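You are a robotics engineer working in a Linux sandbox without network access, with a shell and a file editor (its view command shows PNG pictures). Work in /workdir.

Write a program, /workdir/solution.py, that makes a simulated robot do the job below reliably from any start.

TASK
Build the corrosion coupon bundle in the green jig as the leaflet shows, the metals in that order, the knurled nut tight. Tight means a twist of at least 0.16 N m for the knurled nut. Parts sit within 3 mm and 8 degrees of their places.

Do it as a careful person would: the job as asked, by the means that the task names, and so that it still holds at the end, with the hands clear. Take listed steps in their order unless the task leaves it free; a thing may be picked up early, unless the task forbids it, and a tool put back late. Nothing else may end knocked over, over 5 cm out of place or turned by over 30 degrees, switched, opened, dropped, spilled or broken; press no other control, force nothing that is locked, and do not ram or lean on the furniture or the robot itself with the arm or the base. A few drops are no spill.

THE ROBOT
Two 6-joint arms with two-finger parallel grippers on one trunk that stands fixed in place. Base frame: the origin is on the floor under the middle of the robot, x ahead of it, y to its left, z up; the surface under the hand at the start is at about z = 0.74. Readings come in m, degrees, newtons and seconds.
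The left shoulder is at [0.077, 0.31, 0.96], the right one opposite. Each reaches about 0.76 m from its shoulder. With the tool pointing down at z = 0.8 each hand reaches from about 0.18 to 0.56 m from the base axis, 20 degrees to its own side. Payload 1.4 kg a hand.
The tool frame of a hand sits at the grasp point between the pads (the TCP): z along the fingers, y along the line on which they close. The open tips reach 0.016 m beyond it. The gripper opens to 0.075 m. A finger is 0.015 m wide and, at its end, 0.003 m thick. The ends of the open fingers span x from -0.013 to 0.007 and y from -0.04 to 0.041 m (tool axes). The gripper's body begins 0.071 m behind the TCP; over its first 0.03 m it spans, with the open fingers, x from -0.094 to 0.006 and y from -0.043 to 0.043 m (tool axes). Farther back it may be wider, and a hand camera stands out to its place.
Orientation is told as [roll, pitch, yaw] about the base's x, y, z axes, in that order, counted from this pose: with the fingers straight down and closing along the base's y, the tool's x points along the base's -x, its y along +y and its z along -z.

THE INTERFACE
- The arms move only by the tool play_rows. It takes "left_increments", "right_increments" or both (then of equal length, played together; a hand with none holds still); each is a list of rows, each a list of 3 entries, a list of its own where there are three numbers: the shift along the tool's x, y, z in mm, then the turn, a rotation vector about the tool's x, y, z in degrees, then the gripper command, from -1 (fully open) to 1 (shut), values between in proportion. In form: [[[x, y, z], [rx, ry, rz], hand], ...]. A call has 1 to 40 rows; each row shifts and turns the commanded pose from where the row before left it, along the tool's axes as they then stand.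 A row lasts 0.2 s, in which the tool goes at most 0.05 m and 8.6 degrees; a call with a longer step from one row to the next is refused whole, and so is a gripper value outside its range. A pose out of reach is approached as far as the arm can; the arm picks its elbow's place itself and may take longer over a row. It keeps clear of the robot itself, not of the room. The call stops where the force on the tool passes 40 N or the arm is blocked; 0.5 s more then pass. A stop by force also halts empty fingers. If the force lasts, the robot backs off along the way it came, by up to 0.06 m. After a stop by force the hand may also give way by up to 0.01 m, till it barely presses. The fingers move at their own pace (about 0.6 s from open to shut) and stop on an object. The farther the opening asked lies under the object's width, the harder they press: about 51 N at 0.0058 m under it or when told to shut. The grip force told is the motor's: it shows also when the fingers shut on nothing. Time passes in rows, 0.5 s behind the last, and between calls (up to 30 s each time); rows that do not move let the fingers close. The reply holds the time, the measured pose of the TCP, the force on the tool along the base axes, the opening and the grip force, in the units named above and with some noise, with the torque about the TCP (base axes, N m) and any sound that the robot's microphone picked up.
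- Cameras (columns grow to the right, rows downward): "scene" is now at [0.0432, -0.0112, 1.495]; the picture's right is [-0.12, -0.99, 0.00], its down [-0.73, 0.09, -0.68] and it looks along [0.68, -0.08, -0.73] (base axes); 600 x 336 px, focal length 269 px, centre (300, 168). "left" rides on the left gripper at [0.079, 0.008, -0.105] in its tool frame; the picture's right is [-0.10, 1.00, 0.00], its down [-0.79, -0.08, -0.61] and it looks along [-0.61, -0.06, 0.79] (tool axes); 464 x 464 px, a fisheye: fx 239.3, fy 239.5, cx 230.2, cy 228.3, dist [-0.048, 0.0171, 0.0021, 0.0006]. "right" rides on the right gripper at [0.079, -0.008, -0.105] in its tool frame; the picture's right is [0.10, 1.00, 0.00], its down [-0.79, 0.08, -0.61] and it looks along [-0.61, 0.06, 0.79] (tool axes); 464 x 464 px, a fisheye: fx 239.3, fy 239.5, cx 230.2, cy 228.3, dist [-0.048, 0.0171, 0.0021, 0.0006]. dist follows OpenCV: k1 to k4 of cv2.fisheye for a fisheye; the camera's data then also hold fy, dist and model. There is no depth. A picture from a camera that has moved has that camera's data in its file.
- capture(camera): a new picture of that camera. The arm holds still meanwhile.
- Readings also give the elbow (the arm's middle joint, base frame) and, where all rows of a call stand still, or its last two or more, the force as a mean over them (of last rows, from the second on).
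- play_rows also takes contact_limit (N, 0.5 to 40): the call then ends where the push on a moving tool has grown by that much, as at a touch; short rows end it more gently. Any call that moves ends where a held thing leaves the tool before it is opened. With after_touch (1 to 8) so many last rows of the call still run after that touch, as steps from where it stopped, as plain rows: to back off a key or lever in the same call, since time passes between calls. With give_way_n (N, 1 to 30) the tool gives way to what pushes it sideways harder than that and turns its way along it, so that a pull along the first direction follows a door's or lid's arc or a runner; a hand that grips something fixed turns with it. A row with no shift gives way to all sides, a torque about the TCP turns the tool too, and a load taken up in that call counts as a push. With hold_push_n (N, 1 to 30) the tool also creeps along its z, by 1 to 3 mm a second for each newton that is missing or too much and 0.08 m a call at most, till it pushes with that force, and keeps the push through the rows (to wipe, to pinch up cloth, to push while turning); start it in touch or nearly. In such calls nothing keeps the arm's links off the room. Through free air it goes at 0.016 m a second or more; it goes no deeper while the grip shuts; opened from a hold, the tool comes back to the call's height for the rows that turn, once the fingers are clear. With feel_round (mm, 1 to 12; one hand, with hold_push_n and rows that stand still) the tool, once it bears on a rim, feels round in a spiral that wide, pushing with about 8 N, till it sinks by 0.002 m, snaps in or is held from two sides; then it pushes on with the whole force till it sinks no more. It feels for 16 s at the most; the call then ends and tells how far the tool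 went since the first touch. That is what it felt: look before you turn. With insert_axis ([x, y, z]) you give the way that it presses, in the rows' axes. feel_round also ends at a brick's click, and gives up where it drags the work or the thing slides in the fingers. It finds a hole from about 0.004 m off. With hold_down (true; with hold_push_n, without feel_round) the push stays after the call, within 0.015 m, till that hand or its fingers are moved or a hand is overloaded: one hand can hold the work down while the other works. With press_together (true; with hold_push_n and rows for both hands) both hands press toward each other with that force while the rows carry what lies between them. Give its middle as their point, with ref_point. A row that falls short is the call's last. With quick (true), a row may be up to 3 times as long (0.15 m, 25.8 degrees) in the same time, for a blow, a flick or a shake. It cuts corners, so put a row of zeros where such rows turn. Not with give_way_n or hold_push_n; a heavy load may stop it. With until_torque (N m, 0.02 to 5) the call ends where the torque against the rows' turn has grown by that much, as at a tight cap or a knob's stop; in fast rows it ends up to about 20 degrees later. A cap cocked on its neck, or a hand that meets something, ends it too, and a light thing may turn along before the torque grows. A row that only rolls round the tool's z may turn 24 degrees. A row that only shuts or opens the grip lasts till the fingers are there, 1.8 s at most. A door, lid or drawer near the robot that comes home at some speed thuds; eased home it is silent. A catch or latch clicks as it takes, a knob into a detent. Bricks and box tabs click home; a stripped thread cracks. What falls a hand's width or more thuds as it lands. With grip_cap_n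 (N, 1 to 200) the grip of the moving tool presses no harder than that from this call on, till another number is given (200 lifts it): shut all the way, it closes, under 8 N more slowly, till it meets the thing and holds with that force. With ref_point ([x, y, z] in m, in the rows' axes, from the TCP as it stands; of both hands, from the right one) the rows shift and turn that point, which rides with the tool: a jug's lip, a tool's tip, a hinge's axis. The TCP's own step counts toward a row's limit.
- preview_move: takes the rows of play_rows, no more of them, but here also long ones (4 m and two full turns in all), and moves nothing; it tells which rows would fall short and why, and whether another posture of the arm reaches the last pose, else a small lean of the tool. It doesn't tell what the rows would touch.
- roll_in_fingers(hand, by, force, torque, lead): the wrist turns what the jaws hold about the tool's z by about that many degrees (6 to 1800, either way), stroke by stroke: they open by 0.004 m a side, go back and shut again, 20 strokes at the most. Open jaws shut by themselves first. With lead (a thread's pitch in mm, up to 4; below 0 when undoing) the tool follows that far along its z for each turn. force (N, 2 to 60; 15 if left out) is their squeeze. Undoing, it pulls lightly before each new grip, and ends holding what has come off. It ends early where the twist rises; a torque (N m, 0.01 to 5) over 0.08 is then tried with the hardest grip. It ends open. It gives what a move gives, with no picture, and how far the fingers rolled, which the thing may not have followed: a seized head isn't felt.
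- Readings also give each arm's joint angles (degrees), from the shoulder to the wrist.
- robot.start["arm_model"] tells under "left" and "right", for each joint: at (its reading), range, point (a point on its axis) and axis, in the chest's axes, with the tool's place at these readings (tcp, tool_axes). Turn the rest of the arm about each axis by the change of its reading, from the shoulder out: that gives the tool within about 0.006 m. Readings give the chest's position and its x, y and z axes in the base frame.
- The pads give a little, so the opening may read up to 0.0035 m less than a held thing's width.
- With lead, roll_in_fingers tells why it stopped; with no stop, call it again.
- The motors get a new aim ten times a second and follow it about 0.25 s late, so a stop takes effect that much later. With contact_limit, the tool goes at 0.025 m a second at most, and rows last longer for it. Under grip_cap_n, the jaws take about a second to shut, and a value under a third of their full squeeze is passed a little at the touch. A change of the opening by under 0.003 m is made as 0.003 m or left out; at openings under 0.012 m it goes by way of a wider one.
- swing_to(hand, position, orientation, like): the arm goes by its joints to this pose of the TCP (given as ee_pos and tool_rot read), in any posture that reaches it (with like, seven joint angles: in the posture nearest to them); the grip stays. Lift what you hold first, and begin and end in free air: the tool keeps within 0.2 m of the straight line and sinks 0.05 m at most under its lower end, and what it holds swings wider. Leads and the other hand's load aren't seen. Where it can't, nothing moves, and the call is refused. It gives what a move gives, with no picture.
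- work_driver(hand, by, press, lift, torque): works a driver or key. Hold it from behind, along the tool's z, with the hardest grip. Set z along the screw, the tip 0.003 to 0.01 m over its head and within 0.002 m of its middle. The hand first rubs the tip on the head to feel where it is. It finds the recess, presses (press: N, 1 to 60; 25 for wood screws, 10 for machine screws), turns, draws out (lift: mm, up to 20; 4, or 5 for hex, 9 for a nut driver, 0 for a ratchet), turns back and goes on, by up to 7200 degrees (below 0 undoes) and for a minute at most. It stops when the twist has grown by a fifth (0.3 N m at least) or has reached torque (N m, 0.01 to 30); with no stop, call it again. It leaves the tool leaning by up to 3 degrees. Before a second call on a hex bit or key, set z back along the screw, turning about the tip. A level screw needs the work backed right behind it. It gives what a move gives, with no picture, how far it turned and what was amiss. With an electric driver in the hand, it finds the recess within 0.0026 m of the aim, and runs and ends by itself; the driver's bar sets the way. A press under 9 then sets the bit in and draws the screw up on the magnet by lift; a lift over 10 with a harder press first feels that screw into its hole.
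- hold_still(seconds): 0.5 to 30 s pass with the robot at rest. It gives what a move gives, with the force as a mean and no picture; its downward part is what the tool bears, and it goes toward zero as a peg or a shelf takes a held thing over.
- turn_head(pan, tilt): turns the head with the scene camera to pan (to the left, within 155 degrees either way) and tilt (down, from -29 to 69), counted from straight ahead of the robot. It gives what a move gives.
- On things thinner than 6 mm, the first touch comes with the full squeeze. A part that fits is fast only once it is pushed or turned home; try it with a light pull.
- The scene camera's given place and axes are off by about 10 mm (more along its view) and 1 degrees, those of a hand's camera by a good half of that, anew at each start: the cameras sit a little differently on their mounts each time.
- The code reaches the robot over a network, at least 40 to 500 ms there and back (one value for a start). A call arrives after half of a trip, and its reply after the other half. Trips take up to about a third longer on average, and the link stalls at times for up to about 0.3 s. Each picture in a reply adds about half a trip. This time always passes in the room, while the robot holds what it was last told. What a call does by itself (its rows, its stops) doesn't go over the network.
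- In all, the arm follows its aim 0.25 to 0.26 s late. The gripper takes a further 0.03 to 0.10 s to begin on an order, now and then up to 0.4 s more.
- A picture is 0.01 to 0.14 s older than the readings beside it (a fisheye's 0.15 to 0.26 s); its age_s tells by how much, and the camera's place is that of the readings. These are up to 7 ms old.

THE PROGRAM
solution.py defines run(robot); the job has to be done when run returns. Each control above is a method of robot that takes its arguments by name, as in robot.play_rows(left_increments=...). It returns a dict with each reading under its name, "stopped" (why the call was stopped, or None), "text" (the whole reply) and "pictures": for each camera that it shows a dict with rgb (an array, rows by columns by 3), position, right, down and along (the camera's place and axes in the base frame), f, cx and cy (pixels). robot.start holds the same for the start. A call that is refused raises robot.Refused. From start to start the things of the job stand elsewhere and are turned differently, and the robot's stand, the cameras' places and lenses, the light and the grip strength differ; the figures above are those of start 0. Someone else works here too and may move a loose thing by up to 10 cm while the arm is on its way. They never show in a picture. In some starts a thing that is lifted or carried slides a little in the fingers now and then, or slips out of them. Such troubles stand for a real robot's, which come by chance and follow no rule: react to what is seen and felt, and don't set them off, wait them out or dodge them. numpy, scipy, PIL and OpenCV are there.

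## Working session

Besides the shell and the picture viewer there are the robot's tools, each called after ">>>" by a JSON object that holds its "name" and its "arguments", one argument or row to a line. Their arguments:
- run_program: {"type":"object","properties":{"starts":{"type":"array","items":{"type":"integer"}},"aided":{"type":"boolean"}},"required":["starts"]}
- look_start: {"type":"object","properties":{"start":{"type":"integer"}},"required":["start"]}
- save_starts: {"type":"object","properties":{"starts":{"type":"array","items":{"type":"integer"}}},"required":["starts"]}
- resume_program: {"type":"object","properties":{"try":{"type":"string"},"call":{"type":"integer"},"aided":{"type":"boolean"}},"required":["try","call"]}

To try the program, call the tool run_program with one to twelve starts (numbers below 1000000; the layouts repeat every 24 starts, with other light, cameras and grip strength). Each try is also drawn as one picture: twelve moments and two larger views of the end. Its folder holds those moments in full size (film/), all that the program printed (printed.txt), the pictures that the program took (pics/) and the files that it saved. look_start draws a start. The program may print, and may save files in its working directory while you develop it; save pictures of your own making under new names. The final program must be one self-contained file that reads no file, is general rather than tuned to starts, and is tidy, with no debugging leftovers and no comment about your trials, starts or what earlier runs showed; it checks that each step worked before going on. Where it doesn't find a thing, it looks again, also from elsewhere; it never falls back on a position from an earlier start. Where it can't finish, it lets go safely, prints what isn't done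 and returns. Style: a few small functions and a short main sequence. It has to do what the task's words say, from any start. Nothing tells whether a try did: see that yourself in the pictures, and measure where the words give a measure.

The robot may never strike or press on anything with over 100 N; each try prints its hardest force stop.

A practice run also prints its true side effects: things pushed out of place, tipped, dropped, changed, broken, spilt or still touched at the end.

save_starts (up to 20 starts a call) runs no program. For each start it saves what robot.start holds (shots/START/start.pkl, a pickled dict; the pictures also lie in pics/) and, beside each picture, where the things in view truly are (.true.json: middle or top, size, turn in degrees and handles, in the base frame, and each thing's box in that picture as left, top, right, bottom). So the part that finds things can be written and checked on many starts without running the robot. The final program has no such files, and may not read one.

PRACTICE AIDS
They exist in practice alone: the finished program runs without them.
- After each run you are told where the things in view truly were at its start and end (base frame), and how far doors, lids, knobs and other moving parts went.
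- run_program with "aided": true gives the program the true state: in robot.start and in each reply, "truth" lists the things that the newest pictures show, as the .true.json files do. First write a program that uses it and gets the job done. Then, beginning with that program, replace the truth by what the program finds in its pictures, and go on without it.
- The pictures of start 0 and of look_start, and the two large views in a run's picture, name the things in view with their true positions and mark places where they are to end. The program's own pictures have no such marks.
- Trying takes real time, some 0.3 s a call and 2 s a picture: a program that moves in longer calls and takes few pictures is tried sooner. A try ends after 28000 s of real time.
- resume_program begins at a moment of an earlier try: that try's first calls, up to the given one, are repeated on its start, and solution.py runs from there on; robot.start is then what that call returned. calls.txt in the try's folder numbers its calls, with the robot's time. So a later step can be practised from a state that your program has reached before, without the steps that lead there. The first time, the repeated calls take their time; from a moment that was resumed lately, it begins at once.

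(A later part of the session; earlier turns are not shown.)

```bash
cd /workdir && cat src/p1_geometry.py src/p3_arm.py
```

```text
from collections import namedtuple
from itertools import islice, product

import cv2
import numpy as np
from scipy.linalg import block_diag
from scipy.ndimage import gaussian_filter1d
from scipy.optimize import lsq_linear
from scipy.spatial.transform import Rotation

MM = 1e-3
DEG = np.pi / 180
TABLE_Z = 0.74
GLARE = 245
UP = np.array([0.0, 0.0, 1.0])


class Trouble(Exception):
    """A step that cannot be finished."""


class Mislaid(Trouble):
    """A part is not where it was thought to be."""


# ---------------------------------------------------------------- geometry

def pose(R=None, p=(0, 0, 0)):
    T = np.eye(4)
    if R is not None:
        T[:3, :3] = R
    T[:3, 3] = p
    return T


def turn(vector):
    return cv2.Rodrigues(np.asarray(vector, float))[0]


def turn_of(R):
    return Rotation.from_matrix(R).as_rotvec()


def inv(T):
    return pose(T[:3, :3].T, -T[:3, :3].T @ T[:3, 3])


def apply(T, points):
    return np.asarray(points, float) @ T[:3, :3].T + T[:3, 3]


def shifted(T, by):
    return pose(T[:3, :3], T[:3, 3] + by)


def nudged(T, x):
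    """T shifted by x[:3] and turned about its own origin by x[3:6]."""
    return pose(turn(x[3:6]) @ T[:3, :3], T[:3, 3] + x[:3])


def gap(A, B):
    """The nudge that takes pose B to pose A."""
    return np.r_[A[:3, 3] - B[:3, 3], turn_of(A[:3, :3] @ B[:3, :3].T)]


def unit(v):
    return v / (np.linalg.norm(v, axis=-1, keepdims=True) + 1e-12)


def heading(angle):
    return np.array([np.cos(angle), np.sin(angle), 0.0])


def yaw_of(P):
    return np.arctan2(P[1, 0], P[0, 0])


def upright(place, yaw=0.0):
    return pose(turn(UP * yaw), place)


def wrap(angle, period=2 * np.pi):
    return (angle + period / 2) % period - period / 2


def tool_axes(yaw, lean, roll=0.0):
    """Fingers leaning from straight down towards the heading yaw."""
    return turn(UP * yaw) @ turn([0, -lean, 0]) @ turn(UP * roll) @ np.diag([-1.0, 1.0, -1.0])


# ---------------------------------------------------------------- pictures

class View:
    """A picture, its lens and the pose T of its camera."""

    def __init__(self, picture):
        self.rgb = np.asarray(picture["rgb"], np.float32)
        axes = np.array([picture["right"], picture["down"], picture["along"]], float).T
        self.T = pose(Rotation.from_matrix(axes).as_matrix(), picture["position"])
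        self.f = np.array([picture["f"], picture.get("fy", picture["f"])])
        self.c = np.array([picture["cx"], picture["cy"]])
        self.k = picture.get("dist")
        self.free = np.ones(self.rgb.shape[:2], np.uint8)
        if self.k is not None:
            v, u = np.indices(self.free.shape)
            self.free[np.hypot(u - self.c[0], v - self.c[1]) > 1.04 * self.f[0]] = 0
        self.free[:3] = self.free[-3:] = self.free[:, :3] = self.free[:, -3:] = 0

    def stretch(self, angle):
        a, k = angle * angle, self.k
        return 1 + a * (k[0] + a * (k[1] + a * (k[2] + a * k[3])))

    def lens(self, X):
        if self.k is None:
            return X[..., :2] / np.maximum(X[..., 2:], 1e-3) * self.f + self.c
        r = np.hypot(X[..., 0], X[..., 1]) + 1e-12
        angle = np.minimum(np.arctan2(r, X[..., 2]), 1.6)
        return X[..., :2] * (angle * self.stretch(angle) / r)[..., None] * self.f + self.c

    def pixels(self, points, T=None):
        return self.lens(apply(inv(self.T if T is None else T), points))

    def rays(self, uv):
        m = (np.asarray(uv, float) - self.c) / self.f
        depth = np.ones(m.shape[:-1] + (1,))
        if self.k is not None:
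            angle = radius = np.linalg.norm(m, axis=-1, keepdims=True) + 1e-12
            for _ in range(6):
                angle = radius / self.stretch(angle)
            m, depth = m * np.sin(angle) / radius, np.cos(angle)
        return unit(np.concatenate([m, depth], -1)) @ self.T[:3, :3].T

    def on_level(self, uv, z):
        rays = self.rays(uv)
        return self.T[:3, 3] + rays * (z - self.T[2, 3]) / np.minimum(rays[..., 2:], -1e-3)

    def sample(self, uv, image=None, how=cv2.INTER_LINEAR):
        image = self.rgb if image is None else image
        flat = np.asarray(uv, np.float32).reshape(-1, 2)
        padded = np.resize(flat, (len(flat) // 512 + 1, 512, 2))
        values = cv2.remap(image, padded, None, how).reshape((-1,) + image.shape[2:])
        return values[:len(flat)].reshape(np.shape(uv)[:-1] + image.shape[2:])

    def shows(self, uv):
        return self.sample(uv, self.free, cv2.INTER_NEAREST) > 0

    def hide(self, points, margin=3):
        """Leave out of use the part of the picture behind the hull of these points."""
        hull = cv2.convexHull(np.round(self.pixels(points)).astype(np.int32))
        cv2.fillConvexPoly(self.free, hull, 0)
        cv2.polylines(self.free, [hull], True, 0, 2 * margin)


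# An outline is an array of edge samples: a point and the edge's direction there.

def line(a, b, n, trim=0.06):
    a, b = np.asarray(a, float), np.asarray(b, float)
    points = a + np.linspace(trim, 1 - trim, n)[:, None] * (b - a)
    return np.stack([points, np.tile(unit(b - a), (n, 1))], 1)


def loop(corners, z, spacing):
    pairs = zip(corners, np.roll(corners, -1, 0))
    return np.vstack([line([*a, z], [*b, z], max(3, int(np.linalg.norm(b - a) / spacing)), 0.12 / max(1, np.linalg.norm(b - a) / 0.025))
                      for a, b in pairs])


def arc(centre, radius, n, middle=0.0, span=2 * np.pi):
    a = middle + span * ((np.arange(n) + 0.5) / n - 0.5)
    out = np.c_[np.cos(a), np.sin(a), 0 * a]
    return np.stack([np.asarray(centre) + radius * out, np.cross(UP, out)], 1)


def flanks(foot, top, radius, eye, n):
    """The two sides of a cylinder as seen from eye."""
    side = radius * unit(np.cross(np.subtract(top, foot), np.subtract(foot, eye)))
    return np.vstack([line(foot - side, top - side, n, 0), line(top + side, foot + side, n, 0)])


def placed(T, outline):
    return np.stack([apply(T, outline[:, 0]), outline[:, 1] @ T[:3, :3].T], 1)


def rectangle(x0, x1, y0, y1):
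    return np.array([(x0, y0), (x1, y0), (x1, y1), (x0, y1)], float)


def drawn(view, outline):
    """Pixels of an outline and the normals to it in the picture."""
    uv = view.pixels(outline[:, 0])
    along = unit(view.pixels(outline[:, 0] + 1e-4 * outline[:, 1]) - uv)
    return uv, np.c_[-along[:, 1], along[:, 0]]


def find_edges(view, uv, normals, reach):
    """Per sample: distance along the normal to the best edge, its strength, its step in brightness."""
    steps = np.arange(-reach - 2, reach + 2.01, 0.5)
    along = np.c_[normals[:, 1], -normals[:, 0]]
    spots = uv[:, None] + steps[:, None] * normals[:, None]
    profile = sum(view.sample(spots + k * along[:, None]) for k in (-0.8, 0, 0.8)) / 3
    slope = 2 * gaussian_filter1d(profile, 1.2, axis=1, order=1)
    size = np.linalg.norm(slope, axis=2)
    peak = np.zeros(size.shape)
    peak[:, 4:-4] = (size[:, 4:-4] >= size[:, 5:-3]) & (size[:, 4:-4] > size[:, 3:-5])
    peak *= size * np.exp(-0.5 * (steps / (0.7 * reach)) ** 2)
    rows, best = np.arange(len(uv)), np.clip(peak.argmax(1), 1, len(steps) - 2)
    a, b, c = (size[rows, best + k] for k in (-1, 0, 1))
    distance = steps[best] + 0.25 * (a - c) / np.minimum(a - 2 * b + c, -1e-6)
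    return distance, b * (peak[rows, best] > 0), slope[rows, best].sum(1) / (np.sqrt(3) * b + 1e-6)


def fit_edges(shots, spread, x=None, reaches=(4, 3, 2, 2), faint=4.0):
    """Fit parameters x (prior: 0 +- spread) so that outlines lie on the pictures' edges.

    shots: pairs of a view and a function from x to the outline in the view's frame.
    Returns x, its covariance and the share of the samples that lie on an edge (of those not lost in glare).
    """
    n = len(spread)
    x = np.r_[np.zeros(n) if x is None else x, 0.0]
    spread = np.r_[spread, 0.15]
    for reach in reaches:
        rows, errors, weights, glare = [], [], [], []
        for view, outline_of in shots:
            uv, normals = drawn(view, outline_of(x[:n]))
            seen = view.shows(uv)
            if not seen.any():
                continue
            uv, normals = uv[seen], normals[seen]
            distance, strength, step = find_edges(view, uv, normals, reach)
            moves = [((view.pixels(outline_of(x[:n] + d)[seen, 0]) - uv) * normals).sum(1) / 1e-3
                     for d in np.diag(spread[:n]) * 1e-3]
            rows.append(np.array(moves + [step * spread[n]]).T)
            errors.append(distance - step * x[n])
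            weights.append(strength ** 2 / (strength ** 2 + (2 * faint) ** 2) * (strength > faint))
            glare.append(view.sample([uv - 1.5 * normals, uv + 1.5 * normals]).min((0, 2)) > GLARE)
        if not rows:
            return x[:n], np.diag(spread[:n] ** 2), 0.0
        J, error, weight = np.vstack(rows), np.concatenate(errors), np.concatenate(weights)
        dx = np.zeros(n + 1)
        for width in reach * np.array([0.6, 0.4, 0.3, 0.2, 0.2]):
            w = weight / (1 + ((error - J @ dx) / width) ** 2) ** 2 / 0.4 ** 2
            H = J.T @ (J * w[:, None]) + np.eye(n + 1)
            dx = np.linalg.solve(H, J.T @ (w * error) - x / spread)
        x = x + dx * spread
    on_edge = (np.abs(error - J @ dx) < 0.7) & (weight > 0)
    share = on_edge.mean() / max(0.5, np.mean(on_edge | ~np.concatenate(glare)))
    return x[:n], (np.linalg.inv(H) * np.outer(spread, spread))[:n, :n], share


def edge_maps(view, blur, where=1):
    """For eight directions of the normal, how much of an edge lies near each pixel."""
    smooth = cv2.GaussianBlur(view.rgb, (0, 0), 0.8)
    gx, gy = cv2.Sobel(smooth, cv2.CV_32F, 1, 0), cv2.Sobel(smooth, cv2.CV_32F, 0, 1)
    maps = []
    for a in np.arange(8) * np.pi / 8:
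        c, s = np.float32(np.cos(a)), np.float32(np.sin(a))
        m = np.linalg.norm(gx * c + gy * s, axis=2) - 1.5 * np.linalg.norm(gy * c - gx * s, axis=2)
        m = np.clip(m / 80, 0, 1) * view.free * where
        maps.append(cv2.GaussianBlur(m, (0, 0), blur) - cv2.GaussianBlur(m, (0, 0), 4 * blur))
    return np.array(maps)


def on_edges(view, maps, outline, pivot, nudges):
    """How well an outline lies on the edge maps after each of these nudges about a pivot."""
    normals = drawn(view, outline)[1]
    bins = np.round(np.arctan2(normals[:, 1], normals[:, 0]) / (np.pi / 8)).astype(int) % 8
    turns = Rotation.from_rotvec(-nudges[:, 3:]).as_matrix()
    uv = view.pixels((outline[:, 0] - pivot) @ turns + (pivot + nudges[:, :3])[:, None])
    uv = np.clip(np.round(uv).astype(int), 0, np.array(view.free.shape[::-1]) - 1)
    return maps[bins, uv[..., 1], uv[..., 0]].mean(1)


def search_pose(view, outline, spread, blurs=(4.0, 2.0, 1.0)):
    """The nudge of the camera, within about spread, that best lays an outline on the picture."""
    outline = outline[view.shows(view.pixels(outline[:, 0]))]
    if len(outline) < 10:
        return np.zeros(6)
    outline = outline[::max(1, len(outline) // 150)]
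    random, best = np.random.default_rng(0), np.zeros((1, 6))
    for level, blur in enumerate(blurs):
        maps = edge_maps(view, blur)
        for step in range(3):
            first = level == step == 0
            width = 1.0 if first else 0.35 * 0.72 ** (3 * level + step)
            tries = best[random.integers(len(best), size=3000 if first else 700)]
            tries = np.vstack([best, tries + random.normal(size=tries.shape) * spread * width])
            score = on_edges(view, maps, outline, view.T[:3, 3], -tries) * (1 - 0.004 * ((tries / spread) ** 2).sum(1))
            best = tries[np.argsort(-score)[:24 if level == 0 else 8]]
    return best[0]


# ---------------------------------------------------------------- the arms

JOINTS = [0, 1, 3, 4, 5, 6]
WIDE = 0.075
CRUISE = 0.15
FRICTION = np.array([0.15, 0.4, 0.6, 0.65, 0.55, 0.6]) * DEG
BACK_OFF = np.array([0.9, 0, 0, 0, 1.6, 2.0]) * DEG
MARGIN = np.array([3, 3, 18, 5, 5, 5]) * DEG
STRAIGHT_ELBOW = 22 * DEG
TRUNK_ROOM = 0.185
HAND_EXTREMES = np.array([(0, 0, 15), (107, 0, -122), (88, 0, -137), (-97, 0, -90), (0, 0, -200)]) * MM
FINGER = np.array([(7.37, 14.91, -31.4), (7.13, 7.51, -13.27), (6.93, 2.69, 14.34),
                   (6.29, 0.35, 14.58), (-4.85, -0.23, 12.6), (-33.3, 1.1, -18.76)]) * MM


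class Chain:
    """The nominal kinematics of one arm; frame takes the base frame to the kit's."""

    def __init__(self, start, side):
        model, chest = start["arm_model"][side], np.array(start["chest position"])
        self.zero = np.radians(model["at"])[JOINTS]
        self.low, self.high = np.radians(model["range"])[JOINTS].T
        self.low[2] = STRAIGHT_ELBOW
        self.points = np.array(model["point"])[JOINTS] + chest
        self.axes = unit(np.array(model["axis"])[JOINTS])
        self.tool = pose(Rotation.from_matrix(np.array(model["tool_axes"]).T).as_matrix(), model["tcp"] + chest)
        self.frame = pose(None, -TABLE_Z * UP)

    def forward(self, q):
        """The tool's pose and its Jacobian."""
        R, p = self.frame[:3, :3], self.frame[:3, 3]
        axes, points = np.empty((2, 6, 3))
        for k in range(6):
            axes[k], points[k] = R @ self.axes[k], R @ self.points[k] + p
            R = R @ turn(self.axes[k] * (q[k] - self.zero[k]))
            p = points[k] - R @ self.points[k]
        T = pose(R, p) @ self.tool
        return T, np.vstack([np.cross(axes, T[:3, 3] - points).T, axes.T])

    def inverse(self, T, q, margin=MARGIN, turning=0.5):
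        """The joints that bring the tool nearest to T, and by how much it then misses."""
        weight = np.repeat([1, turning], 3)
        low, high = self.low + margin, self.high - margin
        q, step, least = np.clip(q, low, high), np.zeros(6), np.inf
        for _ in range(50):
            now, J = self.forward(q + step)
            miss = gap(T, now) * weight
            if np.linalg.norm(miss) < least:
                q, least = q + step, np.linalg.norm(miss)
                room = np.maximum(low - q, -0.4), np.minimum(high - q, 0.4)
                step = lsq_linear(np.vstack([J * weight[:, None], 0.0045 * np.eye(6)]), np.r_[miss, np.zeros(6)], room, "bvls").x
            else:
                step = step / 2
            if np.abs(step).max() < 3e-5:
                break
        return q, least


class Errors:
    """How far the tool truly is from its reading: a Gaussian process that learns from pictures."""

    def __init__(self):
        self.samples, self.values, self.noises = [], [], []

    @staticmethod
    def features(q, T, J, travel):
        whole = np.eye(6)
        whole[:3, 3:] = np.cross(np.eye(3), T[:3, 3]).T
        steady = np.hstack([J * 2.2 * DEG, whole * [0.015, 0.015, 0.003, 0.003, 0.003, 0.015]])
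        smooth = np.hstack([J * 0.5 * DEG, np.diag([1, 1, 1, 3, 3, 3]) * MM])
        return q, travel, steady, smooth, J * 0.2 * DEG

    @staticmethod
    def kernel(these, those):
        a, b = [[np.array(column) for column in zip(*samples)] for samples in (these, those)]
        near = np.exp(-0.5 * ((a[0][:, None] - b[0]) ** 2).sum(2) / 0.8 ** 2)
        lately = np.exp(-np.abs(a[1][:, None] - b[1]) / 2.0)
        steady, smooth, drift = (np.vstack(x) @ np.vstack(y).T for x, y in zip(a[2:], b[2:]))
        return steady + smooth * np.kron(near, np.ones((6, 6))) + drift * np.kron(lately, np.ones((6, 6)))

    def learn(self, sample, value, noise):
        for kept, new in ((self.samples, sample), (self.values, value), (self.noises, noise)):
            kept.append(new)
            del kept[12:-30]
        self.weights = np.linalg.inv(self.kernel(self.samples, self.samples) + block_diag(*self.noises))
        self.gains = self.weights @ np.concatenate(self.values)

    def mean(self, sample):
        return self.kernel([sample], self.samples) @ self.gains if self.samples else np.zeros(6)

    def spread(self, sample):
        covariance = self.kernel([sample], [sample])
        if self.samples:
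            cross = self.kernel([sample], self.samples)
            covariance = covariance - cross @ self.weights @ cross.T
        return np.sqrt(np.abs(np.diag(covariance)))


def finger_outline(opening):
    """The fingers' silhouette as their own camera sees it, in the tool frame."""
    edges = []
    for side in (-1, 1):
        corners = (FINGER + [0, opening / 2, 0]) * [1, side, 1]
        edges += [line(corners[k], corners[k + 1], n, trim)
                  for k, (n, trim) in enumerate([(10, 0.12), (10, 0.12), (3, 0.35), (4, 0.25), (14, 0.1)])]
    return np.vstack(edges)


def finger_corners(opening):
    """Corners of convex pieces that make up the two fingers, in the tool frame."""
    cuts = [(14.6, -5, 2.7), (-13, -28, 7.5), (-31, -46, 15), (-52, -75, 25), (-71, -94, 25)]
    cuts = np.array([[(7, 0, z), (7, thick, z), (far, 3, z), (far, 0, z)] for z, far, thick in cuts]) * MM
    cuts[..., 1] += opening / 2
    return [np.vstack(cuts[k:k + 2]) * [1, side, 1] for side in (-1, 1) for k in range(4)]


def hand_points(opening):
    """Points on the fingers, the gripper's body and its camera, in the tool frame."""
    body = np.array([(x, y, z) for z in (-69, -110) for x, y in rectangle(-97, 10, -62, 62)]) * MM
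    camera = np.array([(x, y, z) for y in (-24, 24) for x, z in ((10, -95), (88, -97), (107, -122), (88, -137))]) * MM
    points = []
    for corners in finger_corners(opening) + [body, camera]:
        rims = np.vstack(np.linspace(corners.reshape(2, 4, 3), np.roll(corners.reshape(2, 4, 3), 1, 1), 10).swapaxes(1, 2))
        points.append(np.vstack(np.linspace(rims[:, 0], rims[:, 1], 8)))
    return np.vstack(points)


class Arm:
    """One arm with its camera. Poses are true poses of the tool in the kit frame."""

    def __init__(self, robot, side, kit):
        self.robot, self.side, self.kit = robot, side, kit
        self.sign = 1 if side == "left" else -1
        self.chain, self.errors = Chain(robot.start, side), Errors()
        self.q, self.travel = self.chain.zero, 0.0
        self.read(robot.start)
        self.aim, self.lag = self.q.copy(), None
        self.opening, self.held, self.grip, self.span = self.width, None, None, None
        self.mount = inv(self.reading) @ View(robot.start["pictures"][side]).T
        self.home = np.array([-35, 0, 85, 84, 90, -35]) * DEG

    def read(self, reply):
        self.reply = reply
        axes = Rotation.from_euler("xyz", reply[self.side + "_tool_rot"], degrees=True).as_matrix()
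        self.reading = pose(axes @ tool_axes(0, 0), reply[self.side + "_ee_pos"])
        q = np.radians(reply[self.side + "_joint angles"])[JOINTS]
        q = self.chain.inverse(self.chain.frame @ self.reading, q, -MARGIN / 3)[0]
        self.travel += np.abs(q - self.q).max()
        self.q, self.width = q, reply[self.side + "_width"]

    @property
    def push(self):
        """The upward force on the tool, friction included."""
        return self.reply[self.side + "_contact_force"][2]

    def sample(self, q):
        return self.errors.features(q, *self.chain.forward(q), self.travel)

    def pose_at(self, q):
        return nudged(self.chain.forward(q)[0], self.errors.mean(self.sample(q)))

    @property
    def T(self):
        return self.pose_at(self.q)

    def solve(self, T, q=None, margin=MARGIN, turning=0.5):
        """The joint readings at which the tool is nearest to T, and by how much it then misses."""
        q = self.q if q is None else q
        for _ in range(3):
            q, miss = self.chain.inverse(nudged(T, -self.errors.mean(self.sample(q))), q, margin, turning)
        return q, miss

    def reaches(self, T, margin=MARGIN):
        from_trunk = np.linalg.norm(apply(inv(self.chain.frame) @ T, HAND_EXTREMES)[:, :2], axis=1).min()
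        return from_trunk > TRUNK_ROOM and self.solve(T, self.home, margin)[1] < 0.5 * MM

    def bearing(self, place):
        """The heading from the shoulder to a place."""
        x, y, _ = place - apply(self.chain.frame, self.chain.points[0])
        return np.arctan2(y, x)

    def over_table(self, x, y, z, yaw, lean):
        """A pose given in the base frame, with y and yaw (degrees) counted to this arm's own side."""
        return self.chain.frame @ pose(tool_axes(self.sign * yaw * DEG, lean * DEG), [x, self.sign * y, TABLE_Z + z])

    def rows(self, aims, step):
        """Rows that lead the command through these joint positions."""
        rows, q, here = [], self.aim, self.chain.forward(self.aim)[0]
        grip = float(np.clip(1 - 2 * self.opening / WIDE, -1, 1))
        for aim in aims:
            ways = np.array([self.chain.forward(q + s * (aim - q))[1] @ (aim - q) for s in (0, 0.5, 1)])
            n = max(np.linalg.norm(ways[:, :3], axis=1).max() / step, np.linalg.norm(ways[:, 3:], axis=1).max() / (8.3 * DEG))
            for between in np.linspace(q, aim, int(n) + 2)[1:]:
                there = self.chain.forward(between)[0]
                move, here = inv(here) @ there, there
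                rows.append((between, [(move[:3, 3] / MM).tolist(), (turn_of(move[:3, :3]) / DEG).tolist(), grip]))
            q = aim
        return rows

    def play(self, aims, step=0.035, rest=0, **options):
        """Command these joint positions in turn; False if the robot broke the move off."""
        aims = [np.clip(aim, self.chain.low + DEG, self.chain.high - DEG) for aim in aims]
        rows = self.rows(aims + (aims or [self.aim])[-1:] * rest, step)
        for first in range(0, len(rows), 40):
            joints, chunk = zip(*rows[first:first + 40])
            self.read(self.robot.play_rows(**{self.side + "_increments": list(chunk)}, **options))
            broken_off = self.reply["stopped"] or "as far as the arm can" in self.reply["text"]
            self.aim = self.q.copy() if broken_off else joints[-1]
            if broken_off: note("BROKEN OFF", self.reply["stopped"] or self.reply["text"][-400:], self.T[:3, 3] / MM, self.q / DEG)  #DEV
            if self.held and not self.grips(self.span):
                note("LOST", self.held.name, self.width / MM, self.T[:3, 3] / MM)  #DEV
                raise Mislaid(f"the {self.held.name} slipped from the fingers")
            if broken_off:
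                return False
        return True

    def grips(self, span):
        return abs(self.width + 1.5 * MM - span) < 2.5 * MM

    def set_opening(self, opening, **options):
        self.opening = opening
        self.play([], rest=1, **options)

    def move(self, T, height=CRUISE):
        """Travel to T in free air, with the tool at this height on the way, or higher if it is stopped there."""
        if not any(self.play(self.way_to(T, height + more), rest=2) for more in (0, 0.06)):
            raise Trouble(f"the {self.side} arm was stopped on its way")
        self.aim = self.q + np.clip(self.aim - self.q, -1.6 * FRICTION, 1.6 * FRICTION)
        self.lag = None

    def go_home(self):
        if np.abs(self.q - self.home).max() > 5 * DEG:
            self.move(self.pose_at(self.home))

    def way_to(self, T, height):
        here, goal = self.T, self.solve(T, self.solve(T, self.home)[0], turning=0.05)[0]
        raised = [self.solve(shifted(A, UP * s * max(0, height - A[2, 3])), q, turning=0.05)[0]
                  for A, q in ((here, self.q), (T, goal)) for s in (0.5, 1)]
        way = [raised[0]]
        for q in np.linspace(raised[1], raised[3], 5):
            A = self.pose_at(q)
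            way.append(q if A[2, 3] > height - 0.005 else self.solve(shifted(A, UP * (height - A[2, 3])), q, turning=0.05)[0])
        return [q for q in way + [raised[2]] if np.abs(q - self.q).max() > DEG] + [goal]

    def settle(self, T, lift=0.015):
        """Come to T from above, each joint always from the same side, so that its friction lag repeats."""
        q = self.solve(T, None, MARGIN / 2, 0.1)[0]
        up = self.solve(shifted(T, UP * lift), q, MARGIN / 2, 0.1)[0] - q
        first = self.lag is None
        if first:
            self.lag = np.where(BACK_OFF > 0, -1, np.clip(up / (2 * DEG), -1, 1)) * FRICTION
        aim = q - self.lag
        self.play([self.aim + up * (self.T[2, 3] < T[2, 3] + lift / 2), aim + up - BACK_OFF, aim + up - BACK_OFF / 2]
                  + list(np.linspace(aim + up, aim, 6)), 0.012, rest=2)
        self.lag += (self.q - self.aim - self.lag) * (0.9 if first else 0.5)

    def shift(self, by, step=0.005, **options):
        """Move the command along a straight line."""
        T, n = self.T, int(np.linalg.norm(by) / 0.015) + 1
        joints = [self.q]
        for k in range(1, n + 1):
            joints.append(self.solve(shifted(T, np.multiply(by, k / n)), joints[-1], MARGIN / 2, 0.1)[0])
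        return self.play([self.aim + q - self.q for q in joints[1:]], step, **options)

    def touch_down(self, most, free_push):
        """Lower the hand in small steps till something bears it; free_push is what it reads in free air."""
        limit = np.clip(free_push, 1, 3) + 3
        for _ in range(round(most / 0.002)):
            if self.push < limit:
                self.shift(-UP * 0.002, 0.002)
        touches = self.push >= limit
        if self.push > limit + 12:
            self.shift(UP * 0.001)
        return touches

    def snap(self):
        """A picture from the hand, with the hand itself masked."""
        view = View(self.robot.capture(camera=self.side)["pictures"][self.side])
        view.T = self.mount
        view.bare = view.free.copy()
        for corners in finger_corners(self.width):
            view.hide(corners)
        view.hide(np.array([(x, y, z) for x, z in ((0.009, -0.065), (0.02, -0.15)) for y in (-0.06, 0, 0.06)]))
        view.T = self.T @ self.mount
        keep(self, view)  #DEV
        return view

    def look(self):
        view = self.snap()
        self.locate(view)
        return view

    def calibrate(self):
        """Find how the camera sits on the hand from pictures of the fingers at two openings."""
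        shots = []
        for opening in (0.02, WIDE):
            self.opening = opening
            self.play([], rest=6)
            view = self.snap()
            view.T, view.free = self.mount, view.bare
            shots.append((view, finger_outline(self.width)))
        spread = np.array([4, 4, 4, 7, 7, 7]) * MM
        x = search_pose(view, shots[-1][1], spread)
        x, _, share = fit_edges([(view, lambda x, edges=edges: placed(self.mount @ inv(nudged(self.mount, x)), edges))
                                 for view, edges in shots], spread, x)
        note("mount", round(share, 2), x / MM)  #DEV
        if share > 0.7:
            self.mount = nudged(self.mount, x)
        return share > 0.7

    def locate(self, view):
        """Set the view's pose by the kit's edges and learn the arm's error from it, if enough of them show and fit."""
        sample = self.sample(self.q)
        T, spread = self.T, self.errors.spread(sample) + np.array([1, 1, 1, 5, 5, 5]) * MM
        outline = self.kit.outline(view.T[:3, 3])
        seen = view.shows(view.pixels(outline[:, 0])).sum()
        if seen < 40:
            return
        for search in range(3 if seen > 110 else 1):
            view.T = T @ self.mount
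            if search or spread[:3].max() > 4 * MM:
                view.T = nudged(view.T, search_pose(view, outline, spread * max(1, search)))
            first = view.T @ inv(self.mount)
            outline = self.kit.outline(view.T[:3, 3])
            x, covariance, share = fit_edges([(view, lambda x: placed(first @ inv(nudged(first, x)), outline))], spread)
            note("locate", search, round(share, 2), seen, gap(nudged(first, x), T) / MM, spread[:3] / MM, np.sqrt(np.diag(covariance))[:3] / MM)  #DEV
            if share > 0.55:
                floor = np.diag(np.array([0.1, 0.1, 0.1, 1, 1, 1]) * MM) ** 2
                self.errors.learn(sample, gap(nudged(first, x), self.chain.forward(self.q)[0]), 4 * covariance + floor)
                break
        view.T = self.T @ self.mount
        keep(self, view, outline)  #DEV
```

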